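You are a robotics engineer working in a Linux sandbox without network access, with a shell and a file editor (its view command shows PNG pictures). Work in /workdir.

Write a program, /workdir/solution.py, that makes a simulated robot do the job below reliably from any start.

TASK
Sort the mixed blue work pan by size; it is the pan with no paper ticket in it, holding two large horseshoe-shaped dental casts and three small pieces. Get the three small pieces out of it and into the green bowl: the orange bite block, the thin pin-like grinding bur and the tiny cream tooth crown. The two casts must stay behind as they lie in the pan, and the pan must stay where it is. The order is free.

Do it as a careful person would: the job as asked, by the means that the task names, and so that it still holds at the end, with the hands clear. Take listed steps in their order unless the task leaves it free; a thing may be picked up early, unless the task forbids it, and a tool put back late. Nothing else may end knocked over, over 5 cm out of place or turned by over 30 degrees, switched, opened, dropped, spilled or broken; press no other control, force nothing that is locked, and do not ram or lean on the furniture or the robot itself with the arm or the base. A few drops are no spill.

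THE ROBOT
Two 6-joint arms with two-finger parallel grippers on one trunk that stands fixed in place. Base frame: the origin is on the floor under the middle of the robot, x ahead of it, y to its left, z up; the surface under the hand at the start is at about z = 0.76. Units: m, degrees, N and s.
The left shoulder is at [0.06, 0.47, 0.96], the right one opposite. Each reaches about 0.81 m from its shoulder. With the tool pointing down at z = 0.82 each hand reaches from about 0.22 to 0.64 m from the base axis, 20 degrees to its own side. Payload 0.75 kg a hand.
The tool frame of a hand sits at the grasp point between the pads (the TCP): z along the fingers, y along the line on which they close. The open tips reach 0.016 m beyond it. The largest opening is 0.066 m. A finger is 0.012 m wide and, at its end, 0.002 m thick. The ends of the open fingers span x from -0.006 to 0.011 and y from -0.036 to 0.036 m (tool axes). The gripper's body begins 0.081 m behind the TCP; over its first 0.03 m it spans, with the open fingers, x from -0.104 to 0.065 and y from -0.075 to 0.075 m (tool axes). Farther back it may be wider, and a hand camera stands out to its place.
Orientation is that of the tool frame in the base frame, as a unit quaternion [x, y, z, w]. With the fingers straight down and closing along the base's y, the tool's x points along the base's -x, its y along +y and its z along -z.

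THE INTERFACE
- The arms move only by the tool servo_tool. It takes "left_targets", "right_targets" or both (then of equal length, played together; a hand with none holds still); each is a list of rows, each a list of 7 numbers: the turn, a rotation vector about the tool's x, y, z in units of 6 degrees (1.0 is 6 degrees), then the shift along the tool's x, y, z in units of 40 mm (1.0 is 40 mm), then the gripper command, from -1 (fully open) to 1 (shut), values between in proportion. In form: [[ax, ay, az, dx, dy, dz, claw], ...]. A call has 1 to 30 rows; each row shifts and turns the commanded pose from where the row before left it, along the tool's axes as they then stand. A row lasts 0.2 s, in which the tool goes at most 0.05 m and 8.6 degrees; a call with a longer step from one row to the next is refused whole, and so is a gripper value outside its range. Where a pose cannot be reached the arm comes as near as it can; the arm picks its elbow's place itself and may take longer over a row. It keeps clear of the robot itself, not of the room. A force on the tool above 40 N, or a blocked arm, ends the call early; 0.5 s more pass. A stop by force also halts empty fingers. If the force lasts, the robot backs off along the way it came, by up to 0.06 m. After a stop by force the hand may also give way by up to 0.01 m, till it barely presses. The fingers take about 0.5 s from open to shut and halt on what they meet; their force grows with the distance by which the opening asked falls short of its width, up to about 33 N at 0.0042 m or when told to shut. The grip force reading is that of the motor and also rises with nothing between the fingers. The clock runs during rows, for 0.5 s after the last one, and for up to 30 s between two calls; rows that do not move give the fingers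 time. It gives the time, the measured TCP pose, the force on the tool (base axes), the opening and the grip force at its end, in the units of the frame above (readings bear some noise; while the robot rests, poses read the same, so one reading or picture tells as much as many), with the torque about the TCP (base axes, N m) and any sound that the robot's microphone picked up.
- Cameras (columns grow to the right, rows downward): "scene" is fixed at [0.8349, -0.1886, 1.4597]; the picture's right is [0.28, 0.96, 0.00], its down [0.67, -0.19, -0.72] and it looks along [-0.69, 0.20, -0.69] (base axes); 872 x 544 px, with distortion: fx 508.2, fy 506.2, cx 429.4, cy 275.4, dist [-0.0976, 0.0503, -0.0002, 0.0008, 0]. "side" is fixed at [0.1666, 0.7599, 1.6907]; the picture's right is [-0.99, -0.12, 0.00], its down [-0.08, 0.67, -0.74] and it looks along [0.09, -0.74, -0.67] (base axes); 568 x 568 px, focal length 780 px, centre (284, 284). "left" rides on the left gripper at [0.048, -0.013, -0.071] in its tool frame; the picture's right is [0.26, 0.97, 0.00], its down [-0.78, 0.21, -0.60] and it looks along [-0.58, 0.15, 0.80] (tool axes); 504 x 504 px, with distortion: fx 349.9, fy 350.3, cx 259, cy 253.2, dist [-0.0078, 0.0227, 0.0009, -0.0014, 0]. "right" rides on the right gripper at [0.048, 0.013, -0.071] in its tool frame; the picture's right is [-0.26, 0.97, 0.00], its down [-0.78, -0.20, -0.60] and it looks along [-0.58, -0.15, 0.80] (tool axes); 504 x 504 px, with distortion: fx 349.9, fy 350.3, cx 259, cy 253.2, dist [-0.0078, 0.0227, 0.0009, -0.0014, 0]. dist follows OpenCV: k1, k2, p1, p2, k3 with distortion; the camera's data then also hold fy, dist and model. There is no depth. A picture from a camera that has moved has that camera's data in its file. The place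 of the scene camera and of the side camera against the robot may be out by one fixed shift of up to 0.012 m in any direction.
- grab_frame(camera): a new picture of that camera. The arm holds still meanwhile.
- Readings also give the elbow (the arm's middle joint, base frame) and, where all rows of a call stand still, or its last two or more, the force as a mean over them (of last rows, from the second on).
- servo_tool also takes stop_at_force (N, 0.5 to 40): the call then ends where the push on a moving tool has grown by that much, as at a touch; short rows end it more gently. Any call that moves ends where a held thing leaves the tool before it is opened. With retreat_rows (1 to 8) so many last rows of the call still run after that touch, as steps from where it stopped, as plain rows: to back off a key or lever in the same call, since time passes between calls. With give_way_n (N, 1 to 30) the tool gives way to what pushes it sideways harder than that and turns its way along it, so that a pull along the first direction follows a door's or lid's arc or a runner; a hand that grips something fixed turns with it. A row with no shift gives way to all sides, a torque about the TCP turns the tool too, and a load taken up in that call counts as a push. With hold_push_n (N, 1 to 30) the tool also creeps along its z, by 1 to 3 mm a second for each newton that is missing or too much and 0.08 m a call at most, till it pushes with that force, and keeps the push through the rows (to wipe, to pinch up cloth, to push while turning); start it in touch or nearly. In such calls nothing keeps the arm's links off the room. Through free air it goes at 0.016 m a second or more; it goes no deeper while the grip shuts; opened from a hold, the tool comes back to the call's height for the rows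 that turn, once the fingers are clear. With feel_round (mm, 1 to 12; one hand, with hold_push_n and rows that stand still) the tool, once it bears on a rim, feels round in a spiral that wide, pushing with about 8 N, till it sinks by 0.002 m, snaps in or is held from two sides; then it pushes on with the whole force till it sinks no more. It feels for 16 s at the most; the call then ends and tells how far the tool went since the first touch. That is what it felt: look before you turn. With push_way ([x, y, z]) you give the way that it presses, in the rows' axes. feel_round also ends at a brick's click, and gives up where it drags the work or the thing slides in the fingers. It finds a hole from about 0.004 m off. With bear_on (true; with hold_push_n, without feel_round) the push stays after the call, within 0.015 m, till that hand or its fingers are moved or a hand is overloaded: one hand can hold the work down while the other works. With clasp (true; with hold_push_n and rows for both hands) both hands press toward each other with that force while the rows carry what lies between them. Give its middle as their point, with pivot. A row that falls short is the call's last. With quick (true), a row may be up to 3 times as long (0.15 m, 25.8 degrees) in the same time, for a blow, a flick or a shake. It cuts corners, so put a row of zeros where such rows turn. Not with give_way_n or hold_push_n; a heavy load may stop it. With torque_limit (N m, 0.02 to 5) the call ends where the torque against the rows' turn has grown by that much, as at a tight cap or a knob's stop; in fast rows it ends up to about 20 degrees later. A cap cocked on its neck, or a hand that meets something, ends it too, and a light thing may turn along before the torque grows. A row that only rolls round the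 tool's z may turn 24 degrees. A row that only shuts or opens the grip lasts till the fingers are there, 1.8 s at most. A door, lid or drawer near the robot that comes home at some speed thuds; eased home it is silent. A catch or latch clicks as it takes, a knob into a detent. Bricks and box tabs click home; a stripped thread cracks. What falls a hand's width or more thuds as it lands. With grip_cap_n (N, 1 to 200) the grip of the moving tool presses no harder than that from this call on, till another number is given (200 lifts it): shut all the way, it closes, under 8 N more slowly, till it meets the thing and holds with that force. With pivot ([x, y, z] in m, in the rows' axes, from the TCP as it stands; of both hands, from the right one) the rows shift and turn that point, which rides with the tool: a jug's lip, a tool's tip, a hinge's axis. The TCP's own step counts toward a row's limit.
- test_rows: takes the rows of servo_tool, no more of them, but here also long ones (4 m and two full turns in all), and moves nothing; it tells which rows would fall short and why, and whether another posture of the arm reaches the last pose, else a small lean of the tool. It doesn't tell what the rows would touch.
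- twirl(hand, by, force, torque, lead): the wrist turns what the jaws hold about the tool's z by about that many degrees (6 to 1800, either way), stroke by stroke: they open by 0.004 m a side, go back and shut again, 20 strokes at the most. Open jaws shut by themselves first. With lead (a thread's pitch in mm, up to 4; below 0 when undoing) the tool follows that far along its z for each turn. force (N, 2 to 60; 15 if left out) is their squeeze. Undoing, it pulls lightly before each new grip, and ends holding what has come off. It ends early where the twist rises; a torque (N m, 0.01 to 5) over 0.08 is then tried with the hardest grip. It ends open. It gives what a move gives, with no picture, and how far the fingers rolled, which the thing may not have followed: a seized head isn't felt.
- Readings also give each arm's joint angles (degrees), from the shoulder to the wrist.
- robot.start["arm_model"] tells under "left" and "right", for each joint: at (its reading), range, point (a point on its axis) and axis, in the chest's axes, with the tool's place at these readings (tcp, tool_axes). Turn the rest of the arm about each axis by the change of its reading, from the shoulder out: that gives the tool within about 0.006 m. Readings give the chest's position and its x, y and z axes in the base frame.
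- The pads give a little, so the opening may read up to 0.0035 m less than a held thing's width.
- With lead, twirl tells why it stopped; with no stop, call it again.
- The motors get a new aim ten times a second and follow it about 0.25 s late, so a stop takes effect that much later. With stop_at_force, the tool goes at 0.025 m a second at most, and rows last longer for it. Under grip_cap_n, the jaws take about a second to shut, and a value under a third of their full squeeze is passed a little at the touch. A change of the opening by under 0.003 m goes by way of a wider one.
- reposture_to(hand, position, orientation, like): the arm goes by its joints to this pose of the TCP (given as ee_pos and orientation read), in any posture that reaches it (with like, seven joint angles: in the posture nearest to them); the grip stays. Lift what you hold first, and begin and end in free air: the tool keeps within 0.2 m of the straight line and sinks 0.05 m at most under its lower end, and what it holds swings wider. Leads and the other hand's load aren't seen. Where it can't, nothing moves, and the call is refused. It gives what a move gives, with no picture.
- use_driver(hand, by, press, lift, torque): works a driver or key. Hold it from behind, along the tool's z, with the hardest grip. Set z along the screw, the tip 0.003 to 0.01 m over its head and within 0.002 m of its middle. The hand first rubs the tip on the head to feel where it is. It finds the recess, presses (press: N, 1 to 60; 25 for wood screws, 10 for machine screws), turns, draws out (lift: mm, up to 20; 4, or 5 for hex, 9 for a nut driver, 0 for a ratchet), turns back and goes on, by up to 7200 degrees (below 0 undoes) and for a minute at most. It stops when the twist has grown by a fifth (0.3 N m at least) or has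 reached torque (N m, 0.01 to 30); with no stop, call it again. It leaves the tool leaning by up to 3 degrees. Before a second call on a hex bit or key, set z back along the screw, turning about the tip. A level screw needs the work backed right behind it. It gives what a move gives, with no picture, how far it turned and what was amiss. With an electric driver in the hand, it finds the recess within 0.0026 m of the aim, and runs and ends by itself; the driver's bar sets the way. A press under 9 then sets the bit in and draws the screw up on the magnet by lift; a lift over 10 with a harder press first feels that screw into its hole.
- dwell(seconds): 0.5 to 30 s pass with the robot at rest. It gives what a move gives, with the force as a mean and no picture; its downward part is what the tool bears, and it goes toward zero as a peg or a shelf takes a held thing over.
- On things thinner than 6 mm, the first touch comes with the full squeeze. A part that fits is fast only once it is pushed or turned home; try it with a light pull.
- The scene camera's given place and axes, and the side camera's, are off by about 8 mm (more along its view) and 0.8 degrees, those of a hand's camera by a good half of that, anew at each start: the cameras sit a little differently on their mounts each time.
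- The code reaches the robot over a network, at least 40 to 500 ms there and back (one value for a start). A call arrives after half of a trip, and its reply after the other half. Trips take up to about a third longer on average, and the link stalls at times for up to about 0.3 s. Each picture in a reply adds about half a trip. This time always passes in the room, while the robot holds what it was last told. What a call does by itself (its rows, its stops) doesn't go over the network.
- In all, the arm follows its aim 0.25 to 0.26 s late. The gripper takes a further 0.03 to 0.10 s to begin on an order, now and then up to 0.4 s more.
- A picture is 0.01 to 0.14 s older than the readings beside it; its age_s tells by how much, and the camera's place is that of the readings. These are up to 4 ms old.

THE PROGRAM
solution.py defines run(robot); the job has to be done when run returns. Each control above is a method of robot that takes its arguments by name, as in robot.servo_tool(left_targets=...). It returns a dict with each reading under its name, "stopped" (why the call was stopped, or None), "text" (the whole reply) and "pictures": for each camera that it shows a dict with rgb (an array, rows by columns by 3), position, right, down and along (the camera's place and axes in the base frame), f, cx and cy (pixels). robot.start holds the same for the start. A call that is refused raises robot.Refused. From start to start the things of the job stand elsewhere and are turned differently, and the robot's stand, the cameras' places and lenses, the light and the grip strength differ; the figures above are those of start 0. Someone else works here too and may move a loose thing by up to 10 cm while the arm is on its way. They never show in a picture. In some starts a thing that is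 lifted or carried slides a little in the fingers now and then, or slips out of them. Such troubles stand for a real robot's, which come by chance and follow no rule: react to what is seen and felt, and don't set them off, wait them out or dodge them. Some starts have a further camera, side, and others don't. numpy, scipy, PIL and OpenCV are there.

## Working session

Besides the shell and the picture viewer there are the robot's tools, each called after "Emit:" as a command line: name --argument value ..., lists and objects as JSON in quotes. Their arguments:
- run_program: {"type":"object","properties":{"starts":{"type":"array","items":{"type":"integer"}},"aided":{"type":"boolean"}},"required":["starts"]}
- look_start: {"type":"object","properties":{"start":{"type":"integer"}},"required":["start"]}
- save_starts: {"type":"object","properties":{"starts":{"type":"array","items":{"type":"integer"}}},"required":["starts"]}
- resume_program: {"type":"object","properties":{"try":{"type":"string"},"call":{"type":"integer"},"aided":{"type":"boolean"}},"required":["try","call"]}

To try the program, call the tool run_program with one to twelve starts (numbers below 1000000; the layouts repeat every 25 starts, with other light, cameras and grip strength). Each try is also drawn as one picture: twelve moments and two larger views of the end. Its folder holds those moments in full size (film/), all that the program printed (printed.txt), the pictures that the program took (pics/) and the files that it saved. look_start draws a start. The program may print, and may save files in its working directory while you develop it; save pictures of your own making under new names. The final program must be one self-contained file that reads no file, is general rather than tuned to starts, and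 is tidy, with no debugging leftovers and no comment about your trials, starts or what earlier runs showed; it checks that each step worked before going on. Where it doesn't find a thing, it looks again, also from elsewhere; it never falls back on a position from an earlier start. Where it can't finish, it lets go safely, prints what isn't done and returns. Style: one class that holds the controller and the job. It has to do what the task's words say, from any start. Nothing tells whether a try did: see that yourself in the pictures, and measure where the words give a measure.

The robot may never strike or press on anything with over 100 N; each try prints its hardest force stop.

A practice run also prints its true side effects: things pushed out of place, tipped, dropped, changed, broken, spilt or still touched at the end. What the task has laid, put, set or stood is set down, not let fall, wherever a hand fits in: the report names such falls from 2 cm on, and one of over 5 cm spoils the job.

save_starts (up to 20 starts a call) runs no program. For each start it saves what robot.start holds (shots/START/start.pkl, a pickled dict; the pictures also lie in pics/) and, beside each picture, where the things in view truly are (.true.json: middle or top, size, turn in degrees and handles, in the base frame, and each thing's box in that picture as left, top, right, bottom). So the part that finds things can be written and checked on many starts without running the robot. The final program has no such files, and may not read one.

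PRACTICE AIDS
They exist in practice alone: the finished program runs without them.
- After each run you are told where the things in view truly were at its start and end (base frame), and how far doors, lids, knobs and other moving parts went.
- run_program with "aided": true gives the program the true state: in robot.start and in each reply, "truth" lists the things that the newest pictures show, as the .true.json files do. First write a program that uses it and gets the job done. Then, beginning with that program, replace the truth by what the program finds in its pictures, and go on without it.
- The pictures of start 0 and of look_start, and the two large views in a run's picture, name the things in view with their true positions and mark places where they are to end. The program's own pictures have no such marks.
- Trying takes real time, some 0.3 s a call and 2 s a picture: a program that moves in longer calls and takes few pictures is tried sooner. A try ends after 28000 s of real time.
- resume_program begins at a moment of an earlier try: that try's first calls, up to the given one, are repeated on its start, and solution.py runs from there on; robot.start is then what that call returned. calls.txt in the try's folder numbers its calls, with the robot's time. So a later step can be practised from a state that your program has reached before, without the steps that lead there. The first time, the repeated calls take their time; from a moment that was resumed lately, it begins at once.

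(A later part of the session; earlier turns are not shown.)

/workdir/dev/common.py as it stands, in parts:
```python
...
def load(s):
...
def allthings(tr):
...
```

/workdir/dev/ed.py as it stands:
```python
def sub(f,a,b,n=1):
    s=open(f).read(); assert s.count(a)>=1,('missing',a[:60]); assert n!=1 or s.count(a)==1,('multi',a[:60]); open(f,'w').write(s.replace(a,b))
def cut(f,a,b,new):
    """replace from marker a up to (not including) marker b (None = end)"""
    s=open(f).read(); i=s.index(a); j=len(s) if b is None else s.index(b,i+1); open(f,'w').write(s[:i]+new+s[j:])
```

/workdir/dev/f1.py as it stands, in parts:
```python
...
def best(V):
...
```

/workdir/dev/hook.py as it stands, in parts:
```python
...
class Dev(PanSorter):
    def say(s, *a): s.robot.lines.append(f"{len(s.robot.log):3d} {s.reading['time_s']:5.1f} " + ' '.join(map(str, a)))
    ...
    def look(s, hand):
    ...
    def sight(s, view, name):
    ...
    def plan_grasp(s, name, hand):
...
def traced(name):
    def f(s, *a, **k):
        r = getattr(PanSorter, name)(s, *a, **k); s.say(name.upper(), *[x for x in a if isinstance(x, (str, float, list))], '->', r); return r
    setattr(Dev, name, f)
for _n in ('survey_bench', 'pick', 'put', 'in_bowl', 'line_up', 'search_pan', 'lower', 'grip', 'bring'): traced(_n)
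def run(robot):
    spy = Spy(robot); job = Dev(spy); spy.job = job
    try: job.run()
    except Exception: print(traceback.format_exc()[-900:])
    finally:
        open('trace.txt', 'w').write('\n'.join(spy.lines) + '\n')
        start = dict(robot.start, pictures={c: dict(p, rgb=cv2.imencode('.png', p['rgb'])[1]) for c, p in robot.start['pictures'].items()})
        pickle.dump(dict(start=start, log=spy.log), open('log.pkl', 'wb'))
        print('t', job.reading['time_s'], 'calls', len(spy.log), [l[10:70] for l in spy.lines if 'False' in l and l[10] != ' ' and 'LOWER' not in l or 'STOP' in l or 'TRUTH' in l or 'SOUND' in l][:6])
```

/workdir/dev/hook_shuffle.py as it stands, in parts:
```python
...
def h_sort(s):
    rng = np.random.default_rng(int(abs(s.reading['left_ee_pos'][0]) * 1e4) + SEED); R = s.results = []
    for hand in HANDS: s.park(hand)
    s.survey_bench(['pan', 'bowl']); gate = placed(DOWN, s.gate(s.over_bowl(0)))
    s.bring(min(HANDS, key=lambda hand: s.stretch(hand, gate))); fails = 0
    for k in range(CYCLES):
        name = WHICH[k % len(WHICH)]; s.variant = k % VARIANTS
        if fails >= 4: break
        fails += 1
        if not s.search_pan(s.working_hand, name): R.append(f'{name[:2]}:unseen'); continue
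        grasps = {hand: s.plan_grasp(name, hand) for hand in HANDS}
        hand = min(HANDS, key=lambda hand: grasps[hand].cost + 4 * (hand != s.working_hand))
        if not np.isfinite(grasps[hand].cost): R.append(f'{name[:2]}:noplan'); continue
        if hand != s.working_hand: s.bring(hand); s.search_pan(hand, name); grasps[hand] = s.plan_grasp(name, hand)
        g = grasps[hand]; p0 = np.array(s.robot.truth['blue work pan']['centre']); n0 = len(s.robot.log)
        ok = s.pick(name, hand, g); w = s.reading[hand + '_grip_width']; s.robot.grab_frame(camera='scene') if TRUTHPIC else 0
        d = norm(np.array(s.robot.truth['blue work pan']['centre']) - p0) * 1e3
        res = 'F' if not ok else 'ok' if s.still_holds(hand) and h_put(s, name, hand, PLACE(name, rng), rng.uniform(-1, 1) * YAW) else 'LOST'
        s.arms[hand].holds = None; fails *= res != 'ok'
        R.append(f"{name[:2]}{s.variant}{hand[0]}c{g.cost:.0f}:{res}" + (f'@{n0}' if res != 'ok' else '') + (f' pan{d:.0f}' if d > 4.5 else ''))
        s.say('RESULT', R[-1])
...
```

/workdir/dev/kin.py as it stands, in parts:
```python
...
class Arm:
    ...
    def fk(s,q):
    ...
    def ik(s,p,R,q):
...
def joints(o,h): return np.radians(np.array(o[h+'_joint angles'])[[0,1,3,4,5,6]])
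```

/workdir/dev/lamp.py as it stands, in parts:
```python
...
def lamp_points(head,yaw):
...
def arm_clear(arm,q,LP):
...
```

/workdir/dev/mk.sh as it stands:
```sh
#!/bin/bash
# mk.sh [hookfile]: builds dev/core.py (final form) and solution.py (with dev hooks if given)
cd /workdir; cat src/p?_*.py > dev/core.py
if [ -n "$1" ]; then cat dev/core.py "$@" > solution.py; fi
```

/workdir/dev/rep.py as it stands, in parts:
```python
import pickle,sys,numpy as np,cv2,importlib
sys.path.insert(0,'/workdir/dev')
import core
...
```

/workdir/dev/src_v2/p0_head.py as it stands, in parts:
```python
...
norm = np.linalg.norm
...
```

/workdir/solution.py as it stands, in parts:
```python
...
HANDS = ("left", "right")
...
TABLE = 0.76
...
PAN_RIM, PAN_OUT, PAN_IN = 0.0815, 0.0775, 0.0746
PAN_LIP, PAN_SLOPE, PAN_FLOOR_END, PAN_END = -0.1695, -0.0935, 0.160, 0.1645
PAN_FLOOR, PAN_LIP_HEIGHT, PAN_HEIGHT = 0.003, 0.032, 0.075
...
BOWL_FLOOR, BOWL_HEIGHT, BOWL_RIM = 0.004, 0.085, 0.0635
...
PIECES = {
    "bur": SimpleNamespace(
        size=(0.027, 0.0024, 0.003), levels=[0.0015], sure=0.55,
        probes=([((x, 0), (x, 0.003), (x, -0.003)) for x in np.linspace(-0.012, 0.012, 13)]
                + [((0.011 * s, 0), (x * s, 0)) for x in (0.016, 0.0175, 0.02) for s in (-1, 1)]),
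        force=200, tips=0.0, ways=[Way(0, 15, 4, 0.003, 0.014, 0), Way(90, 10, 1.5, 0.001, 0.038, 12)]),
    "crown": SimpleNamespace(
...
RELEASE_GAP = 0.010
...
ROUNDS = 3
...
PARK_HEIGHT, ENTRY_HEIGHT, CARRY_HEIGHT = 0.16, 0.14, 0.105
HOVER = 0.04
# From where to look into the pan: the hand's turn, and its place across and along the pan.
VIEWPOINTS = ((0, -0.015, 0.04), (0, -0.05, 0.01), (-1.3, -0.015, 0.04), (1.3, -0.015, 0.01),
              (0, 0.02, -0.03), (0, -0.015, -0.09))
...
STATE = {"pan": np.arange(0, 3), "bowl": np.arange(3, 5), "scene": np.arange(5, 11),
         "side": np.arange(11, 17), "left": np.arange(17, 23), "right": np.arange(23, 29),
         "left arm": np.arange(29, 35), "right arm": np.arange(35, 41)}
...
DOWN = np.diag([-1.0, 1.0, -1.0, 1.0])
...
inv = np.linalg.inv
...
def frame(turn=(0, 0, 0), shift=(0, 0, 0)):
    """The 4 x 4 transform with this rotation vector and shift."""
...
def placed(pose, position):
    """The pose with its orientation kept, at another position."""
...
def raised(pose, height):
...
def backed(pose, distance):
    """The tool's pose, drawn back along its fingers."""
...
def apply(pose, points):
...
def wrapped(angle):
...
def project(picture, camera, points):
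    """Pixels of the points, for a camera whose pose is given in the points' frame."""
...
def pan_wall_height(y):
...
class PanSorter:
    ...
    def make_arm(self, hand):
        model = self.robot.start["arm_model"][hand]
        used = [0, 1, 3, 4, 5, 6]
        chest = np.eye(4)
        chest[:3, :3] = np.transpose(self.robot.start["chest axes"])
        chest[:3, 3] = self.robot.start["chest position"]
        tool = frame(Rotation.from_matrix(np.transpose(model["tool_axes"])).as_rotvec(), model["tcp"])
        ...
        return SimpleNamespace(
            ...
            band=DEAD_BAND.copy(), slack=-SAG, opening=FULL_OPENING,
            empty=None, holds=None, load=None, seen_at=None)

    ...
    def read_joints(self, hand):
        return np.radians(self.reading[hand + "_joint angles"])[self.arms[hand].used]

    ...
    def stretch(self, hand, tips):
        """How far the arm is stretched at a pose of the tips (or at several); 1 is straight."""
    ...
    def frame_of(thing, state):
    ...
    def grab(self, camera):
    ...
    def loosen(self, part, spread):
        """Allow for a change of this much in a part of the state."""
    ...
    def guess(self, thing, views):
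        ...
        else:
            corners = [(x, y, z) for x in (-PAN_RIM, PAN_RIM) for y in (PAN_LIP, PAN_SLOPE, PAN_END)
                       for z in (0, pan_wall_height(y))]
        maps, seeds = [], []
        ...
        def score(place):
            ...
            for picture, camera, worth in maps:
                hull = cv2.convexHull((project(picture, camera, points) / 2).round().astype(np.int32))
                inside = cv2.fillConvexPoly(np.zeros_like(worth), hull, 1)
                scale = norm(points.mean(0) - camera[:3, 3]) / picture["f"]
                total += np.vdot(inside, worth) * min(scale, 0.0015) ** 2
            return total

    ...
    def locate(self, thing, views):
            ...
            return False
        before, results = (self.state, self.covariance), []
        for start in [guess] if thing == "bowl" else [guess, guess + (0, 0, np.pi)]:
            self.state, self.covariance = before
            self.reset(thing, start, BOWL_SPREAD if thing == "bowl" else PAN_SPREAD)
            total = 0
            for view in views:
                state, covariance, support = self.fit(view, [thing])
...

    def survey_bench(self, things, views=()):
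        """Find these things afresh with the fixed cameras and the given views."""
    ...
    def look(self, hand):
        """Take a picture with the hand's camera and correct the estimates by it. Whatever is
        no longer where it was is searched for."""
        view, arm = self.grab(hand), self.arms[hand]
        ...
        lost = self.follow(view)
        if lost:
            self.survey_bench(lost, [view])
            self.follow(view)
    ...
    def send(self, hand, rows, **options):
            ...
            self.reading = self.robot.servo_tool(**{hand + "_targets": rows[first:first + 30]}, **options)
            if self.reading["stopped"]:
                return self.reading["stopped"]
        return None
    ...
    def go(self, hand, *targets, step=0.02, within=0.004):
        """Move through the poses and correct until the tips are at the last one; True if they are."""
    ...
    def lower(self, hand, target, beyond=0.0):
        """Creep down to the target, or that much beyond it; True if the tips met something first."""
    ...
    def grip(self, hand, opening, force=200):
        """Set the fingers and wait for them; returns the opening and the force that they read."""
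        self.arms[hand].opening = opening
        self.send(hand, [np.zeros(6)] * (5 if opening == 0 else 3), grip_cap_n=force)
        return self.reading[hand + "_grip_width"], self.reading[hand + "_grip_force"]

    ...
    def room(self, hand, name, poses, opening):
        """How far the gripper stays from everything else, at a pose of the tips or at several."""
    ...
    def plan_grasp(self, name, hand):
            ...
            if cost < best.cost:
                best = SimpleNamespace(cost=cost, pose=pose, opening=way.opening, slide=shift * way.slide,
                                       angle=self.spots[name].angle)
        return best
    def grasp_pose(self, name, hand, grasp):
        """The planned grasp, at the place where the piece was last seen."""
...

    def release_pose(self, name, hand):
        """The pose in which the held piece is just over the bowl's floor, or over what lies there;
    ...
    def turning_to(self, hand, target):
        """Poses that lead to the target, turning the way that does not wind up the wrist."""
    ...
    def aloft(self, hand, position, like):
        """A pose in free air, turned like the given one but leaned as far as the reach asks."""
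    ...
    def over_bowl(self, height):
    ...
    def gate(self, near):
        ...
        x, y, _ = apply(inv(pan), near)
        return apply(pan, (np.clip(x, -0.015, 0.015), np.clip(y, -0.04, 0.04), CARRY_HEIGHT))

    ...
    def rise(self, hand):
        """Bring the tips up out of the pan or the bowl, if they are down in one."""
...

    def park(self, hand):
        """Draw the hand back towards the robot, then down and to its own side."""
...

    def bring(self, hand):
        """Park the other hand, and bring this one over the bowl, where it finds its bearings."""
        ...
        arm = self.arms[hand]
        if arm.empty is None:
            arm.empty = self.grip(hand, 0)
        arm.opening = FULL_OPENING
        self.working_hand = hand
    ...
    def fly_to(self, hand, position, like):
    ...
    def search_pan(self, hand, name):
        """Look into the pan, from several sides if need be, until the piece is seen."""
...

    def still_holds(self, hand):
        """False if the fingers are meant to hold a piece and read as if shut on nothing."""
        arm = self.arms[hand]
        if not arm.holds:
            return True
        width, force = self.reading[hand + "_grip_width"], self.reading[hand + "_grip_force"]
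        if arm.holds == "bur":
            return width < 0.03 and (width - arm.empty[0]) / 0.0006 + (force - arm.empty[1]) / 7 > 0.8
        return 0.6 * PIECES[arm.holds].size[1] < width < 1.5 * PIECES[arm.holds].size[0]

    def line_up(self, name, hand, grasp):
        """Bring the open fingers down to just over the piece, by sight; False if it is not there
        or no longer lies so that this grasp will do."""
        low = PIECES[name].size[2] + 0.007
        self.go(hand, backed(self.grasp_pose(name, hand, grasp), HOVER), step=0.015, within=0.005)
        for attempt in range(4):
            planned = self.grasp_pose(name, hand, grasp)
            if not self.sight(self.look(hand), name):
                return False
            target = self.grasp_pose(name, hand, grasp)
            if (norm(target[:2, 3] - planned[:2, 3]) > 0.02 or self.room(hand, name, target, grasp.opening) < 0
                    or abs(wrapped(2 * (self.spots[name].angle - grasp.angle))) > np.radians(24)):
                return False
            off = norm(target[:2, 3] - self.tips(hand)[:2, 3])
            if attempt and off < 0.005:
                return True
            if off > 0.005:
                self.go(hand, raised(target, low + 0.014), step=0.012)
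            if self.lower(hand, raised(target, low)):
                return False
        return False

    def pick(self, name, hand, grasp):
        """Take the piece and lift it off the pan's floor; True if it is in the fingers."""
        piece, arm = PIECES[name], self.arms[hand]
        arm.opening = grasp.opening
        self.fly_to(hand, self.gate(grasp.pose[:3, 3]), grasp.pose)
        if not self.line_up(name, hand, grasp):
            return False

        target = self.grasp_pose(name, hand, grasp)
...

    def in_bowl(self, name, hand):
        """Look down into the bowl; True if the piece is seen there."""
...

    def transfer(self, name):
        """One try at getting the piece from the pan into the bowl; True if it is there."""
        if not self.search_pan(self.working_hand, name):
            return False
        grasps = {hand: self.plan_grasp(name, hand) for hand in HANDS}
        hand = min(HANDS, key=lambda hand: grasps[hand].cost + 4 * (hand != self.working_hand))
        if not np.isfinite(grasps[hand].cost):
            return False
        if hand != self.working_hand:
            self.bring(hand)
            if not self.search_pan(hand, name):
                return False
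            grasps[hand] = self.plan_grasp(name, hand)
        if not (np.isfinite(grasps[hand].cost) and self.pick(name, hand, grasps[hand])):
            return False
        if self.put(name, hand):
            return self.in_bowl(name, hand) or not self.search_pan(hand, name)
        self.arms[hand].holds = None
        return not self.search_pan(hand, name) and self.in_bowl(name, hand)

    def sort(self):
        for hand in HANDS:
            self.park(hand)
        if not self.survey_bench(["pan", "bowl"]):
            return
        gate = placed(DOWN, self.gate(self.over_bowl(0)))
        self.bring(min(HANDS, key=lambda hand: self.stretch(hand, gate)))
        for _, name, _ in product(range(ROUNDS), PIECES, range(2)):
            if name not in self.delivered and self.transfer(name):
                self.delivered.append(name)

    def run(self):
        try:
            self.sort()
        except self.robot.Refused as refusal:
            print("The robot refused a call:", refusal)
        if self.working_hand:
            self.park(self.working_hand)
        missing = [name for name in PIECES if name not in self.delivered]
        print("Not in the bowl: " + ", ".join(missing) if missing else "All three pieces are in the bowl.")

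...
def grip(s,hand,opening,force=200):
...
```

```bash
cd /workdir; export OMP_NUM_THREADS=1; cat > dev/lampchk.py <<'E'
"""min clearance between arm and lamp shade over the logged moves (interpolating the commanded rows)"""
import sys,pickle; sys.path.insert(0,'dev')
import numpy as np
from common import load,allthings
from kin import Arm,joints
from lamp import *
from scipy.spatial.transform import Rotation as Ro
for run in sys.argv[1:]:
    run=run.split('/')[-1]
    d=pickle.load(open(f'runs/{run}/log.pkl','rb')); st=int(run.split('start')[1])%25
    th=allthings(load(st)[1]); LP=lamp_points(np.array(th['lamp head']['centre']),np.radians(th['blue work pan']['yaw']))
    A={h:Arm(d['start'],h) for h in('left','right')}; q={h:joints(d['start'],h) for h in A}; best={}
    for i,e in enumerate(d['log']):
        if e['call']!='servo_tool': continue
        h='left' if 'left_targets' in e['kw'] else 'right'; qq=q[h]; p,R,_,_=A[h].fk(qq); c=1
        rows=e['kw'][h+'_targets']
        for k,r in enumerate(rows):
            p=p+R@(np.array(r[3:6])*.04); R=R@Ro.from_rotvec(np.radians(6*np.array(r[:3]))).as_matrix()
            if k%3==2: qq=A[h].ik(p,R,qq); c=min(c,arm_clear(A[h],qq,LP))
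        q[h]=joints(e['o'],h); c=min(c,arm_clear(A[h],q[h],LP))
        tag=[t for t in e['stack'] if t in('park','bring','search_pan','pick','put','in_bowl','find_bench')]; tag=h[0]+':'+(tag[-1] if tag else '-')
        if c<best.get(tag,(9,))[0]: best[tag]=(c,i+1)
    print(run,{k:(round(v[0]*1e3),v[1]) for k,v in best.items() if v[0]<.06})
E
time python3 dev/lampchk.py runs/011_* runs/012_*
```

```text
011_start11 {'l:park': (6, 169), 'l:search_pan': (5, 154), 'l:pick': (17, 48), 'l:put': (31, 64)}
011_start12 {}
011_start6 {'l:search_pan': (36, 10), 'l:pick': (22, 46), 'l:put': (28, 30)}
011_start8 {'l:search_pan': (42, 58), 'l:pick': (20, 60), 'l:put': (34, 79)}
011_start9 {'l:park': (51, 1), 'l:search_pan': (38, 48), 'l:pick': (23, 51), 'l:put': (30, 34)}
012_start11 {'l:park': (26, 691), 'l:search_pan': (11, 100), 'l:pick': (9, 536), 'l:-': (12, 557)}
012_start13 {'l:park': (40, 849), 'l:search_pan': (32, 412), 'l:pick': (38, 418), 'l:-': (37, 609)}
012_start17 {'l:park': (48, 740), 'l:search_pan': (21, 64), 'l:pick': (26, 12), 'l:-': (26, 290)}
real	0m16.159s
user	0m14.901s
sys	0m0.527s
```

```bash
cd /workdir; export OMP_NUM_THREADS=1; cat > dev/lamp2.py <<'E'
import sys,pickle; sys.path.insert(0,'dev')
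import numpy as np
from common import load,allthings
from kin import Arm,joints
from lamp import *
from scipy.spatial.transform import Rotation as Ro
np.set_printoptions(precision=3,suppress=True)
def caps(arm,q,LP):
    p,R,_,P=arm.fk(q);o=[]
    for a,b,r in((P[1],P[2],.03),(P[2],P[3],.025),(P[3],P[4],.033),(P[4],P[5],.03),(p+R@[-.06,0,-.125],p+R@[-.08,0,-.115],.028),(p+R@[0,-.055,-.1],p+R@[0,.055,-.1],.03)):
        s=np.clip((LP-a)@(b-a)/((b-a)@(b-a)),0,1);d=np.linalg.norm(LP-a-s[:,None]*(b-a),axis=1);o.append((d.min()-r,LP[d.argmin()],s[d.argmin()]))
    return o,p,R,P
for run in sys.argv[1:]:
    d=pickle.load(open(f'runs/{run}/log.pkl','rb')); st=int(run.split('start')[1])%25
    th=allthings(load(st)[1]); LP=lamp_points(np.array(th['lamp head']['centre']),np.radians(th['blue work pan']['yaw']))
    A=Arm(d['start'],'left'); n=0
    for i,e in enumerate(d['log']):
        if e['call']!='servo_tool' or 'left_targets' not in e['kw']: continue
        o,p,R,P=caps(A,joints(e['o'],'left'),LP); k=int(np.argmin([x[0] for x in o]))
        if o[k][0]<.022 and n<14: n+=1; print(run,i+1,e['stack'][-5:-2],k,'%.0f'%(o[k][0]*1e3),'s%.2f'%o[k][2],'lamp',o[k][1],'tcp',p,'z',R[:,2],'wrist',P[4],'elbow',P[2])
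E
python3 dev/lamp2.py 011_start11 012_start11 | cut -c1-260
```

```text
011_start11 113 ['fly_to', 'go', 'move'] 2 20 s0.00 lamp [0.389 0.189 1.139] tcp [0.411 0.087 0.876] z [-0.137 -0.032 -0.99 ] wrist [0.438 0.093 1.074] elbow [0.232 0.299 1.146]
011_start11 129 ['fly_to', 'go', 'move'] 2 19 s0.00 lamp [0.389 0.189 1.139] tcp [0.411 0.086 0.878] z [-0.126 -0.035 -0.991] wrist [0.436 0.093 1.076] elbow [0.23  0.299 1.148]
011_start11 140 ['rise', 'go', 'move'] 2 21 s0.00 lamp [0.394 0.181 1.141] tcp [0.412 0.084 0.877] z [-0.146 -0.026 -0.989] wrist [0.442 0.09  1.074] elbow [0.234 0.296 1.141]
011_start11 157 ['fly_to', 'go', 'move'] 2 21 s0.00 lamp [0.389 0.189 1.139] tcp [0.412 0.085 0.875] z [-0.129 -0.03  -0.991] wrist [0.437 0.091 1.073] elbow [0.232 0.298 1.145]
011_start11 169 ['rise', 'go', 'move'] 2 22 s0.00 lamp [0.394 0.181 1.141] tcp [0.413 0.086 0.875] z [-0.153 -0.027 -0.988] wrist [0.444 0.092 1.072] elbow [0.236 0.297 1.141]
012_start11 45 ['fly_to', 'go', 'move'] 2 17 s0.00 lamp [0.385 0.197 1.137] tcp [0.395 0.088 0.883] z [-0.122 -0.072 -0.99 ] wrist [0.42  0.103 1.081] elbow [0.218 0.308 1.166]
012_start11 66 ['run', 'go', 'move'] 2 16 s0.00 lamp [0.389 0.189 1.139] tcp [0.396 0.088 0.881] z [-0.15  -0.071 -0.986] wrist [0.427 0.102 1.078] elbow [0.223 0.306 1.161]
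012_start11 81 ['fly_to', 'go', 'move'] 2 21 s0.00 lamp [0.389 0.189 1.139] tcp [0.398 0.085 0.883] z [-0.127 -0.033 -0.991] wrist [0.423 0.091 1.081] elbow [0.222 0.301 1.157]
012_start11 100 ['rise', 'go', 'move'] 2 20 s0.00 lamp [0.389 0.189 1.139] tcp [0.399 0.086 0.881] z [-0.157 -0.03  -0.987] wrist [0.43  0.092 1.078] elbow [0.227 0.3   1.152]
012_start11 125 ['rise', 'go', 'move'] 2 21 s0.00 lamp [0.385 0.197 1.137] tcp [0.392 0.082 0.882] z [-0.105 -0.098 -0.99 ] wrist [0.413 0.102 1.08 ] elbow [0.215 0.309 1.169]
012_start11 149 ['run', 'go', 'move'] 2 18 s0.00 lamp [0.385 0.197 1.137] tcp [0.394 0.084 0.883] z [-0.114 -0.099 -0.988] wrist [0.417 0.103 1.081] elbow [0.217 0.309 1.168]
012_start11 163 ['fly_to', 'go', 'move'] 2 15 s0.01 lamp [0.385 0.197 1.137] tcp [0.404 0.084 0.885] z [-0.063 -0.113 -0.992] wrist [0.417 0.107 1.083] elbow [0.216 0.311 1.17 ]
012_start11 276 ['fly_to', 'go', 'move'] 2 20 s0.00 lamp [0.389 0.189 1.139] tcp [0.415 0.086 0.882] z [-0.042 -0.032 -0.999] wrist [0.423 0.092 1.081] elbow [0.222 0.302 1.157]
012_start11 296 ['rise', 'go', 'move'] 2 21 s0.00 lamp [0.389 0.189 1.139] tcp [0.413 0.085 0.882] z [-0.062 -0.025 -0.998] wrist [0.426 0.09  1.081] elbow [0.224 0.299 1.154]
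012_start11 330 ['fly_to', 'go', 'move'] 2 19 s0.00 lamp [0.394 0.181 1.141] tcp [0.434 0.077 0.883] z [-0.045 -0.037 -0.998] wrist [0.443 0.084 1.083] elbow [0.235 0.294 1.138]
012_start11 349 ['run', 'go', 'move'] 2 21 s0.00 lamp [0.394 0.181 1.141] tcp [0.433 0.077 0.882] z [-0.054 -0.033 -0.998] wrist [0.444 0.083 1.081] elbow [0.236 0.292 1.136]
012_start11 360 ['rise', 'go', 'move'] 2 21 s0.00 lamp [0.394 0.181 1.141] tcp [0.433 0.072 0.884] z [-0.029 -0.049 -0.998] wrist [0.439 0.081 1.084] elbow [0.233 0.292 1.139]
012_start11 407 ['fly_to', 'go', 'move'] 2 12 s0.20 lamp [0.385 0.197 1.137] tcp [0.42  0.075 0.888] z [ 0.064 -0.272 -0.96 ] wrist [0.408 0.129 1.079] elbow [0.207 0.326 1.186]
012_start11 430 ['run', 'go', 'move'] 2 15 s0.18 lamp [0.385 0.197 1.137] tcp [0.419 0.075 0.885] z [ 0.064 -0.262 -0.963] wrist [0.406 0.127 1.077] elbow [0.207 0.324 1.185]
```

```bash
cd /workdir; cat > /tmp/e1.py <<'E'
import sys; sys.path.insert(0,'/workdir/dev')
from ed import *
H,K,E_,D,M,J=[f'/workdir/src/{n}.py' for n in('p0_head','p1_kin','p2_est','p3_det','p4_move','p5_job')]
sub(H,'force=200, tips=0.0, ways','force=7.5, tips=0.0, ways')
sub(H,'''VIEWPOINTS = ((0, -0.015, 0.04), (0, -0.05, 0.01), (-1.3, -0.015, 0.04), (1.3, -0.015, 0.01),''',
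      '''VIEWPOINTS = ((0, -0.015, 0.03), (0, -0.05, 0.01), (-1.3, -0.015, 0.02), (1.3, -0.015, 0.01),''')
sub(M,'np.clip(y, -0.04, 0.04)','np.clip(y, -0.04, 0.03)')
sub(K,'empty=None, holds=None, load=None, seen_at=None)','shut_width=None, holds=None, load=None, taken_at=None, seen_at=None)')
sub(K,'''        self.arms[hand]''','''        self.arms[hand]''',0) if 0 else None

# ---- estimation
sub(E_,'''            corners = [(x, y, z) for x in (-PAN_RIM, PAN_RIM) for y in (PAN_LIP, PAN_SLOPE, PAN_END)
                       for z in (0, pan_wall_height(y))]''','''            corners = [(x, y, z) for x in (-PAN_RIM, PAN_RIM) for y in (PAN_LIP, *np.linspace(PAN_SLOPE, PAN_END, 7))
                       for z in (0, pan_wall_height(y))]''')
sub(E_,'''                hull = cv2.convexHull((project(picture, camera, points) / 2).round().astype(np.int32))
                inside = cv2.fillConvexPoly(np.zeros_like(worth), hull, 1)
                scale = norm(points.mean(0) - camera[:3, 3]) / picture["f"]
                total += np.vdot(inside, worth) * min(scale, 0.0015) ** 2
''','''                ahead = points[(points - camera[:3, 3]) @ camera[:3, 2] > 0.03]
                if len(ahead):
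                    hull = cv2.convexHull((project(picture, camera, ahead) / 2).round().astype(np.int32))
                    inside = cv2.fillConvexPoly(np.zeros_like(worth), hull, 1)
                    scale = norm(points.mean(0) - camera[:3, 3]) / picture["f"]
                    total += np.vdot(inside, worth) * min(scale, 0.0015) ** 2
''')
sub(E_,'''        before, results = (self.state, self.covariance), []
        for start in [guess] if thing == "bowl" else [guess, guess + (0, 0, np.pi)]:
''','''        before, results = (self.state, self.covariance), []
        starts = [guess] if thing == "bowl" else [guess, guess + (0, 0, np.pi)]
        if self.state[STATE[thing]].any():
            starts.append(self.state[STATE[thing]])
        for start in starts:
''')
sub(E_,'''        """Take a picture with the hand's camera and correct the estimates by it. Whatever is
        no longer where it was is searched for."""''','''        """Take a picture with the hand's camera and correct the estimates by it. Whatever a view
        from above the rims does not show where it was is searched for."""''')
sub(E_,'''        if lost:
            self.survey_bench(lost, [view])''','''        if lost and self.tips(hand)[2, 3] > TABLE + BOWL_HEIGHT:
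            self.survey_bench(lost, [view])''')

# ---- moving
sub(M,'''            if self.reading["stopped"]:
                return''','''            if self.reading["stopped"]:
                return''')
sub(M,'''                best = SimpleNamespace(cost=cost, pose=pose, opening=way.opening, slide=shift * way.slide,
                                       angle=self.spots[name].angle)''','''                best = SimpleNamespace(cost=cost, pose=pose, opening=way.opening, slide=shift * way.slide,
                                       angle=self.state[2] + self.spots[name].angle)''')
sub(M,'''    def release_pose(self, name, hand):''','''    def still_suits(self, name, hand, grasp):
        """False if the piece has since been seen to lie so that the planned grasp will not do."""
        pose, turn = self.grasp_pose(name, hand, grasp), self.state[2] + self.spots[name].angle - grasp.angle
        return (norm(pose[:2, 3] - grasp.pose[:2, 3]) < 0.025 and abs(wrapped(2 * turn)) < np.radians(24)
                and self.room(hand, name, pose, grasp.opening) > 0)

    def release_pose(self, name, hand):''')

# ---- job
cut(J,'    def park(self, hand):','    def bring(self, hand):','''    def park(self, hand, inwards=0.0):
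        """Draw the hand back towards the robot, then down and to its own side, turned inwards by this angle."""
        self.rise(hand)
        tips, side = self.tips(hand), self.arms[hand].shoulder[1]
        if hand == self.working_hand:
            back = self.aloft(hand, self.over_bowl(CARRY_HEIGHT + 0.01), tips)
            self.working_hand = None
        else:
            back = frame(shift=(-0.04, 0, 0)) @ tips
        self.go(hand, back, placed(back, (*back[:2, 3], TABLE + PARK_HEIGHT)), step=0.03, within=0.015)
        rest = frame((0, 0, -np.sign(side) * inwards), (0.21, 0.72 * side, TABLE + PARK_HEIGHT)) @ DOWN
        self.go(hand, *self.turning_to(hand, rest), step=0.035, within=0.015)

    def find_bench(self):
        """Park the hands and find the pan and the bowl, if need be with the hands' cameras too."""
        views = []
        for inwards in (0, 0.9, 0.4):
            for hand in HANDS:
                self.park(hand, inwards)
                if inwards:
                    views.append(self.grab(hand))
            if self.survey_bench(["pan", "bowl"], views):
                return True
        return False

''')
sub(J,'''        if arm.empty is None:
            arm.empty = self.grip(hand, 0)
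''','''        if arm.shut_width is None:
            arm.shut_width = self.grip(hand, 0, PIECES["bur"].force)
''')
sub(M,'''        """Set the fingers and wait for them; returns the opening and the force that they read."""''','''        """Set the fingers and wait for them; returns the opening that they read."""''')
sub(M,'''        return self.reading[hand + "_grip_width"], self.reading[hand + "_grip_force"]''','''        return self.reading[hand + "_grip_width"]''')
cut(J,'    def still_holds(self, hand):','    def in_bowl(self, name, hand):','''    def still_holds(self, hand):
        """False if the fingers are meant to hold a piece and do not read as if they did."""
        arm = self.arms[hand]
        if not arm.holds:
            return True
        length, width, _ = PIECES[arm.holds].size
        gap = self.reading[hand + "_grip_width"] - arm.shut_width
        return self.reading[hand + "_grip_force"] > 1.5 and max(0.7 * width - 0.002, 0.00055) < gap < 1.5 * length

    def line_up(self, name, hand, grasp):
        """Bring the open fingers down to just over the piece, by sight; False if it is not there
        or no longer lies so that this grasp will do."""
        self.fly_to(hand, self.gate(grasp.pose[:3, 3]), grasp.pose)
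        self.sight(self.look(hand), name)
        if not self.still_suits(name, hand, grasp):
            return False
        low = PIECES[name].size[2] + 0.007
        self.go(hand, backed(self.grasp_pose(name, hand, grasp), HOVER), step=0.015, within=0.005)
        for attempt in range(4):
            if not (self.sight(self.look(hand), name) and self.still_suits(name, hand, grasp)):
                return False
            target = self.grasp_pose(name, hand, grasp)
            off = norm(target[:2, 3] - self.tips(hand)[:2, 3])
            if attempt and off < 0.005:
                return True
            if off > 0.005:
                self.go(hand, raised(target, low + 0.014), step=0.012)
            if self.lower(hand, raised(target, low)):
                return False
        return False

    def pick(self, name, hand, grasp):
        """Take the piece and lift it off the pan's floor; True if it is in the fingers."""
        piece, arm = PIECES[name], self.arms[hand]
        arm.opening = grasp.opening
        if not self.line_up(name, hand, grasp):
            return False

        target = self.grasp_pose(name, hand, grasp)
        touched = self.lower(hand, target, 0.008 if name == "bur" else 0.0)
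        if self.tips(hand)[2, 3] > target[2, 3] + 0.0075 - piece.tips or (name == "bur" and not touched):
            return False
        self.grip(hand, 0, piece.force)
        self.loosen("pan", (0.002, 0.002, 0.01))
        arm.holds, arm.taken_at = name, self.tips(hand)
        if not self.still_holds(hand):
            arm.holds = None
            self.grip(hand, grasp.opening)
            return False

        spot = self.spots.pop(name)
        box = np.array(list(product((-0.5, 0.5), (-0.5, 0.5), (0, 1)))) * piece.size
        lying = self.frame_of("pan", self.state) @ frame((0, 0, spot.angle), (*spot.place, PAN_FLOOR))
        arm.load = apply(inv(arm.taken_at) @ lying, box)
        self.go(hand, backed(arm.taken_at, HOVER), step=0.012, within=0.008)
        return self.still_holds(hand)

    def set_down(self, hand, target):
        """Lower the held piece to the target and let go of it; False if it slips out before."""
        arm = self.arms[hand]
        if self.still_holds(hand):
            self.go(hand, raised(target, 0.015), step=0.015, within=0.005)
        if self.still_holds(hand):
            self.lower(hand, target)
        if not self.still_holds(hand):
            return False
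        force, arm.holds = PIECES[arm.holds].force, None
        self.grip(hand, self.reading[hand + "_grip_width"] + RELEASE_GAP, force)
        self.go(hand, raised(target, 0.025), step=0.008, within=0.008)
        return True

    def put(self, name, hand):
        """Carry the held piece over to the bowl and set it down there; True if it was let go there."""
        like = self.tips(hand)
        way = (self.gate(like[:3, 3]), self.over_bowl(CARRY_HEIGHT))
        self.go(hand, *(self.aloft(hand, position, like) for position in way), within=0.008)
        for _ in range(5):
            if not self.still_holds(hand):
                return False
            self.look(hand)
            target = self.release_pose(name, hand)
            if target is None:
                return False
            above = raised(target, TABLE + CARRY_HEIGHT - target[2, 3])
            near = norm(above[:3, 3] - self.tips(hand)[:3, 3]) < 0.02
            self.go(hand, *self.turning_to(hand, above))
            if near:
                self.loosen("bowl", (0.002, 0.002))
                return self.set_down(hand, target)
        return False

    def put_back(self, hand):
        """Empty the hand: whatever it still holds goes back to where it was taken."""
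        arm = self.arms[hand]
        if arm.holds and self.still_holds(hand):
            self.fly_to(hand, self.gate(arm.taken_at[:3, 3]), arm.taken_at)
            self.go(hand, backed(arm.taken_at, HOVER), step=0.015)
            self.set_down(hand, raised(arm.taken_at, 0.002))
        arm.holds = None

''')
cut(J,'    def transfer(self, name):','def run(robot):','''    def transfer(self, name):
        """One try at getting the piece from the pan into the bowl; True if it is there."""
        if not self.search_pan(self.working_hand, name):
            return self.in_bowl(name, self.working_hand)
        grasps = {hand: self.plan_grasp(name, hand) for hand in HANDS}
        hand = min(HANDS, key=lambda hand: grasps[hand].cost + 4 * (hand != self.working_hand))
        if not np.isfinite(grasps[hand].cost):
            return False
        if hand != self.working_hand:
            self.bring(hand)
            if not self.search_pan(hand, name):
                return False
            grasps[hand] = self.plan_grasp(name, hand)
        if np.isfinite(grasps[hand].cost) and self.pick(name, hand, grasps[hand]) and self.put(name, hand):
            return self.in_bowl(name, hand) or not self.search_pan(hand, name)
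        self.put_back(hand)
        return False

    def sort(self):
        if not self.find_bench():
            print("The work pan or the green bowl was not found.")
            return
        gate = placed(DOWN, self.gate(self.over_bowl(0)))
        self.bring(min(HANDS, key=lambda hand: self.stretch(hand, gate)))
        for _, name, _ in product(range(ROUNDS), PIECES, range(2)):
            if name not in self.delivered and self.transfer(name):
                self.delivered.append(name)

    def clear_away(self):
        if self.working_hand:
            self.put_back(self.working_hand)
            self.park(self.working_hand)

    def run(self):
        for stage in (self.sort, self.clear_away):
            try:
                stage()
            except self.robot.Refused as refusal:
                print("The robot refused a call:", refusal)
        missing = [name for name in PIECES if name not in self.delivered]
        print("Not seen in the bowl: " + ", ".join(missing) if missing else "All three pieces are in the bowl.")


''')
E
python3 /tmp/e1.py && sed -i "s/'survey_bench', 'pick'/'survey_bench', 'put_back', 'find_bench', 'pick'/" dev/hook.py && python3 - <<'E'
import sys; sys.path.insert(0,'/workdir/dev')
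from ed import *
sub('/workdir/dev/hook.py',"s.say(name.upper(), *[x for x in a if isinstance(x, (str, float, list))], '->', r)","s.say(name.upper(), *[x for x in a if isinstance(x, (str, float)) or isinstance(x, list) and x and isinstance(x[0], str)], '->', r, s.reading[a[0] + '_grip_force'] if name == 'grip' else '')")
sub('/workdir/dev/hook_shuffle.py',"""    for hand in HANDS: s.park(hand)
    s.survey_bench(['pan', 'bowl']); gate""","""    s.find_bench(); gate""")
E
dev/mk.sh dev/hook.py; python3 -c "import ast;ast.parse(open('solution.py').read())"; export OMP_NUM_THREADS=1; python3 dev/c4.py | head -3
```

```text
{'pan': (np.int64(5), 15), 'bowl': (0, 0)}
guess [ 0.402  0.044 -0.011] [0.399 0.035 3.111] [0.396 0.041 0.02 ] [0.493 0.127 4.716]
{'pan': (np.int64(101), 125)}
```

Emit:
run_program --starts '[14,15,16,27]' --aided false

```text
start 14: the program ran to its end; ended at 229 s after 120 calls; force stops 0; side effects: none; picture: runs/013_start14/film.png
truly, at the start (base frame, m): bite block middle [0.406, -0.01, 0.769], turned -90.0 degrees; green mixing bowl middle [0.262, 0.03, 0.803], turned -90.0 degrees; grinding bur middle [0.392, 0.045, 0.764], turned -90.0 degrees; porcelain crown middle [0.405, 0.09, 0.768], turned -90.0 degrees; dental cast middle [0.375, -0.129, 0.777], turned 61.0 degrees; dental cast middle [0.439, -0.075, 0.777], turned -79.0 degrees; lamp head middle [0.423, 0.19, 1.257], turned to -0.0 degrees (shut 0.0, open 35.0); lamp button middle [0.407, 0.15, 1.302], slid to -0.0 (shut 0.0, open 0.003); blue work pan middle [0.405, -0.01, 0.797], turned 0.0 degrees; lid middle [0.509, 0.222, 0.82], turned -115.0 degrees; syringe plunger middle [0.468, 0.185, 0.767], slid to -0.0 (shut 0.0, open 0.045); upper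 lamp arm middle [0.524, 0.397, 1.281], turned to -0.0 degrees (shut 0.0, open 45.0); thinner bottle middle [0.509, 0.222, 0.792], turned -115.0 degrees; glaze syringe middle [0.466, 0.263, 0.767], turned 91.0 degrees; ceramic-tipped tweezers leaf middle [0.485, 0.262, 0.767], turned to 4.5 degrees (shut 0.0, open 4.0); paper tissue middle [0.545, -0.092, 0.768]
truly, at the end (base frame, m): bite block middle [0.27, 0.029, 0.776], turned -84.0 degrees; green mixing bowl middle [0.262, 0.03, 0.803], turned -90.0 degrees; grinding bur middle [0.26, 0.03, 0.765], turned -90.0 degrees; porcelain crown middle [0.256, 0.038, 0.769], turned -89.0 degrees; dental cast middle [0.376, -0.134, 0.777], turned 61.0 degrees; dental cast middle [0.441, -0.081, 0.777], turned -79.0 degrees; powder jar lid middle [0.488, -0.394, 0.84], turned to 128.0 degrees (shut 0.0, open 170.0); syringe cap middle [0.464, 0.314, 0.767], turned 91.0 degrees; locking tweezers leaf middle [0.468, -0.305, 0.768], turned to 4.5 degrees (shut 0.0, open 4.0); glaze syringe middle [0.466, 0.263, 0.767], turned 91.0 degrees; tweezers slide lock middle [0.467, -0.365, 0.765], slid to 0.0 (shut 0.0, open 0.08); locking tweezers middle [0.464, -0.302, 0.761], turned 89.0 degrees; pink flask lid middle [0.388, -0.593, 0.975], turned -90.0 degrees; powder spoon middle [0.508, -0.374, 0.819], turned -81.0 degrees; ceramic-tipped tweezers leaf middle [0.485, 0.262, 0.767], turned to 4.5 degrees (shut 0.0, open 4.0); pink flask middle [0.388, -0.593, 0.866], turned -90.0 degrees
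truly, parts that move: lamp head turns from 0 (shut) to 35 (open) degrees: -0 at the start, -0 to -0 on the way, -0 at the end; lamp button slides from 0 (shut) to 3 (open) mm: -0 at the start, -0 to -0 on the way, -0 at the end; syringe plunger slides from 0 (shut) to 45 (open) mm: -0 at the start, -0 to -0 on the way, -0 at the end; upper lamp arm turns from 0 (shut) to 45 (open) degrees: -0 at the start, -0 to -0 on the way, -0 at the end; ceramic-tipped tweezers leaf turns from 0 (shut) to 4 (open) degrees: 4.5 at the start, 4.5 to 4.5 on the way, 4.5 at the end; powder jar lid turns from 0 (shut) to 170 (open) degrees: 128 at the start, 128 to 128 on the way, 128 at the end; locking tweezers leaf turns from 0 (shut) to 4 (open) degrees: 4.5 at the start, 4.5 to 4.5 on the way, 4.5 at the end; tweezers slide lock slides from 0 (shut) to 80 (open) mm: 0 at the start, 0 to 0 on the way, 0 at the end
All three pieces are in the bowl.
t 228.8 calls 120 []

start 15: the program ran to its end; ended at 255 s after 121 calls; force stops 0; side effects: none; picture: runs/013_start15/film.png
truly, at the start (base frame, m): bite block middle [0.456, -0.01, 0.769], turned -90.0 degrees; green mixing bowl middle [0.312, 0.03, 0.803], turned -90.0 degrees; grinding bur middle [0.442, 0.045, 0.764], turned -90.0 degrees; porcelain crown middle [0.455, 0.09, 0.768], turned -90.0 degrees; dental cast middle [0.425, -0.129, 0.777], turned 61.0 degrees; dental cast middle [0.489, -0.075, 0.777], turned -79.0 degrees; lamp head middle [0.473, 0.19, 1.257], turned to -0.0 degrees (shut 0.0, open 35.0); lamp button middle [0.457, 0.15, 1.302], slid to -0.0 (shut 0.0, open 0.003); blue work pan middle [0.455, -0.01, 0.797], turned 0.0 degrees; upper lamp arm middle [0.574, 0.397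, 1.281], turned to -0.0 degrees (shut 0.0, open 45.0); lid middle [0.559, 0.222, 0.82], turned -115.0 degrees; syringe plunger middle [0.518, 0.185, 0.767], slid to -0.0 (shut 0.0, open 0.045); glaze syringe middle [0.516, 0.263, 0.767], turned 92.0 degrees; thinner bottle middle [0.559, 0.222, 0.792], turned -115.0 degrees; syringe cap middle [0.514, 0.314, 0.767], turned 92.0 degrees; ceramic-tipped tweezers leaf middle [0.535, 0.262, 0.767], turned to 4.5 degrees (shut 0.0, open 4.0)
truly, at the end (base frame, m): bite block middle [0.314, 0.032, 0.776], turned -64.0 degrees; green mixing bowl middle [0.312, 0.03, 0.803], turned -90.0 degrees; grinding bur middle [0.315, 0.034, 0.766], turned -157.0 degrees; porcelain crown middle [0.316, 0.017, 0.769], turned -72.0 degrees; dental cast middle [0.426, -0.133, 0.777], turned 61.0 degrees; dental cast middle [0.49, -0.08, 0.777], turned -79.0 degrees; pink flask lid middle [0.438, -0.593, 0.975], turned -90.0 degrees; powder jar lid middle [0.538, -0.394, 0.84], turned to 128.0 degrees (shut 0.0, open 170.0); syringe cap middle [0.514, 0.314, 0.767], turned 92.0 degrees; pink flask middle [0.438, -0.593, 0.866], turned -90.0 degrees; tweezers slide lock middle [0.517, -0.364, 0.765], slid to 0.0 (shut 0.0, open 0.08); locking tweezers leaf middle [0.518, -0.305, 0.768], turned to 4.5 degrees (shut 0.0, open 4.0); locking tweezers middle [0.514, -0.302, 0.761], turned 89.0 degrees; glaze syringe middle [0.516, 0.263, 0.767], turned 92.0 degrees; powder spoon middle [0.558, -0.374, 0.819], turned -81.0 degrees; ceramic-tipped tweezers leaf middle [0.535, 0.262, 0.767], turned to 4.5 degrees (shut 0.0, open 4.0)
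truly, parts that move: lamp head turns from 0 (shut) to 35 (open) degrees: -0 at the start, -0 to -0 on the way, -0 at the end; lamp button slides from 0 (shut) to 3 (open) mm: -0 at the start, -0 to -0 on the way, -0 at the end; upper lamp arm turns from 0 (shut) to 45 (open) degrees: -0 at the start, -0 to -0 on the way, -0 at the end; syringe plunger slides from 0 (shut) to 45 (open) mm: -0 at the start, -0 to -0 on the way, -0 at the end; ceramic-tipped tweezers leaf turns from 0 (shut) to 4 (open) degrees: 4.5 at the start, 4.5 to 4.5 on the way, 4.5 at the end; locking tweezers leaf turns from 0 (shut) to 4 (open) degrees: 4.5 at the start, 4.5 to 4.5 on the way, 4.5 at the end; powder jar lid turns from 0 (shut) to 170 (open) degrees: 128 at the start, 128 to 128 on the way, 128 at the end; tweezers slide lock slides from 0 (shut) to 80 (open) mm: 0 at the start, 0 to 0 on the way, 0 at the end
All three pieces are in the bowl.
t 254.6 calls 121 []

start 16: the program ran to its end; ended at 288 s after 139 calls; force stops 0; side effects: none; picture: runs/013_start16/film.png
truly, at the start (base frame, m): bite block middle [0.456, -0.06, 0.769], turned -90.0 degrees; green mixing bowl middle [0.312, -0.02, 0.803], turned -90.0 degrees; grinding bur middle [0.442, -0.005, 0.764], turned -90.0 degrees; porcelain crown middle [0.455, 0.04, 0.768], turned -90.0 degrees; dental cast middle [0.425, -0.179, 0.777], turned 61.0 degrees; dental cast middle [0.489, -0.125, 0.777], turned -79.0 degrees; lamp head middle [0.473, 0.14, 1.257], turned to -0.0 degrees (shut 0.0, open 35.0); lamp button middle [0.457, 0.1, 1.302], slid to -0.0 (shut 0.0, open 0.003); blue work pan middle [0.455, -0.06, 0.797], turned 0.0 degrees; lid middle [0.559, 0.172, 0.82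], turned -115.0 degrees; syringe plunger middle [0.518, 0.135, 0.767], slid to -0.0 (shut 0.0, open 0.045); glaze syringe middle [0.516, 0.213, 0.767], turned 91.0 degrees; thinner bottle middle [0.559, 0.172, 0.792], turned -115.0 degrees; ceramic-tipped tweezers leaf middle [0.535, 0.212, 0.767], turned to 4.5 degrees (shut 0.0, open 4.0); locking tweezers leaf middle [0.518, -0.355, 0.768], turned to 4.5 degrees (shut 0.0, open 4.0); ceramic-tipped tweezers middle [0.539, 0.208, 0.761], turned -90.0 degrees
truly, at the end (base frame, m): bite block middle [0.317, 0.006, 0.774], turned -80.0 degrees; green mixing bowl middle [0.309, 0.01, 0.803], turned -91.0 degrees; dental cast middle [0.426, -0.173, 0.777], turned 61.0 degrees; dental cast middle [0.491, -0.12, 0.777], turned -80.0 degrees; locking tweezers leaf middle [0.518, -0.355, 0.768], turned to 4.5 degrees (shut 0.0, open 4.0); locking tweezers middle [0.514, -0.352, 0.761], turned 89.0 degrees; powder jar lid middle [0.538, -0.444, 0.84], turned to 128.0 degrees (shut 0.0, open 170.0); syringe cap middle [0.514, 0.266, 0.767], turned 92.0 degrees; tweezers slide lock middle [0.517, -0.415, 0.765], slid to 0.0 (shut 0.0, open 0.08); stone die middle [0.533, 0.399, 0.773], turned -70.0 degrees; powder spoon middle [0.558, -0.424, 0.819], turned -81.0 degrees; glaze syringe middle [0.516, 0.215, 0.767], turned 92.0 degrees; pink flask lid middle [0.438, -0.643, 0.975], turned -90.0 degrees; porcelain powder jar middle [0.556, -0.41, 0.79], turned -160.0 degrees; pink flask middle [0.438, -0.643, 0.866], turned -90.0 degrees; ceramic-tipped tweezers leaf middle [0.535, 0.212, 0.767], turned to 4.5 degrees (shut 0.0, open 4.0)
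truly, parts that move: lamp head turns from 0 (shut) to 35 (open) degrees: -0 at the start, -0 to -0 on the way, -0 at the end; lamp button slides from 0 (shut) to 3 (open) mm: -0 at the start, -0 to -0 on the way, -0 at the end; syringe plunger slides from 0 (shut) to 45 (open) mm: -0 at the start, -0 to -0 on the way, -0 at the end; ceramic-tipped tweezers leaf turns from 0 (shut) to 4 (open) degrees: 4.5 at the start, 4.5 to 4.5 on the way, 4.5 at the end; locking tweezers leaf turns from 0 (shut) to 4 (open) degrees: 4.5 at the start, 4.5 to 4.5 on the way, 4.5 at the end; powder jar lid turns from 0 (shut) to 170 (open) degrees: 128 at the start, 128 to 128 on the way, 128 at the end; tweezers slide lock slides from 0 (shut) to 80 (open) mm: 0 at the start, 0 to 0 on the way, 0 at the end
All three pieces are in the bowl.
t 287.5 calls 139 []

start 27: the program ran to its end; ended at 213 s after 115 calls; force stops 0; side effects: none; picture: runs/013_start27/film.png
truly, at the start (base frame, m): bite block middle [0.386, -0.329, 0.769], turned -135.0 degrees; green mixing bowl middle [0.313, -0.199, 0.803], turned -135.0 degrees; grinding bur middle [0.415, -0.28, 0.764], turned -135.0 degrees; porcelain crown middle [0.456, -0.258, 0.768], turned -135.0 degrees; dental cast middle [0.28, -0.391, 0.777], turned 16.0 degrees; dental cast middle [0.363, -0.399, 0.777], turned -124.0 degrees; lamp head middle [0.539, -0.2, 1.257], turned to -0.0 degrees (shut 0.0, open 35.0); blue work pan middle [0.385, -0.329, 0.797], turned -45.0 degrees; blue spatula middle [0.426, -0.504, 0.771], turned -19.0 degrees; paper tissue middle [0.427, -0.486, 0.768]; stirring stick middle [0.356, -0.62, 0.82], turned -46.0 degrees
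truly, at the end (base frame, m): bite block middle [0.314, -0.199, 0.777], turned -135.0 degrees; green mixing bowl middle [0.313, -0.199, 0.803], turned -135.0 degrees; grinding bur middle [0.315, -0.195, 0.765], turned -139.0 degrees; porcelain crown middle [0.302, -0.21, 0.769], turned 43.0 degrees; dental cast middle [0.278, -0.394, 0.777], turned 16.0 degrees; dental cast middle [0.361, -0.402, 0.777], turned -124.0 degrees; blue work pan middle [0.382, -0.332, 0.797], turned -45.0 degrees; locking tweezers leaf middle [0.222, -0.581, 0.768], turned to 4.5 degrees (shut 0.0, open 4.0); locking tweezers middle [0.221, -0.577, 0.761], turned 44.0 degrees; blue spatula middle [0.426, -0.504, 0.771], turned -19.0 degrees; paper tissue middle [0.427, -0.486, 0.768]; paper tissue middle [0.433, -0.514, 0.769]; glass slab middle [0.441, -0.509, 0.763], turned -142.0 degrees; stirring stick middle [0.356, -0.62, 0.82], turned -46.0 degrees; stirring stick middle [0.347, -0.629, 0.819], turned -43.0 degrees; porcelain powder jar middle [0.209, -0.648, 0.79], turned 155.0 degrees
truly, parts that move: lamp head turns from 0 (shut) to 35 (open) degrees: -0 at the start, -0 to -0 on the way, -0 at the end; locking tweezers leaf turns from 0 (shut) to 4 (open) degrees: 4.5 at the start, 4.5 to 4.5 on the way, 4.5 at the end; syringe plunger slides from 0 (shut) to 45 (open) mm: -0 at the start, -0 to -0 on the way, -0 at the end; ceramic-tipped tweezers leaf turns from 0 (shut) to 4 (open) degrees: 4.5 at the start, 4.5 to 4.5 on the way, 4.5 at the end
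All three pieces are in the bowl.
t 213.3 calls 115 []
```

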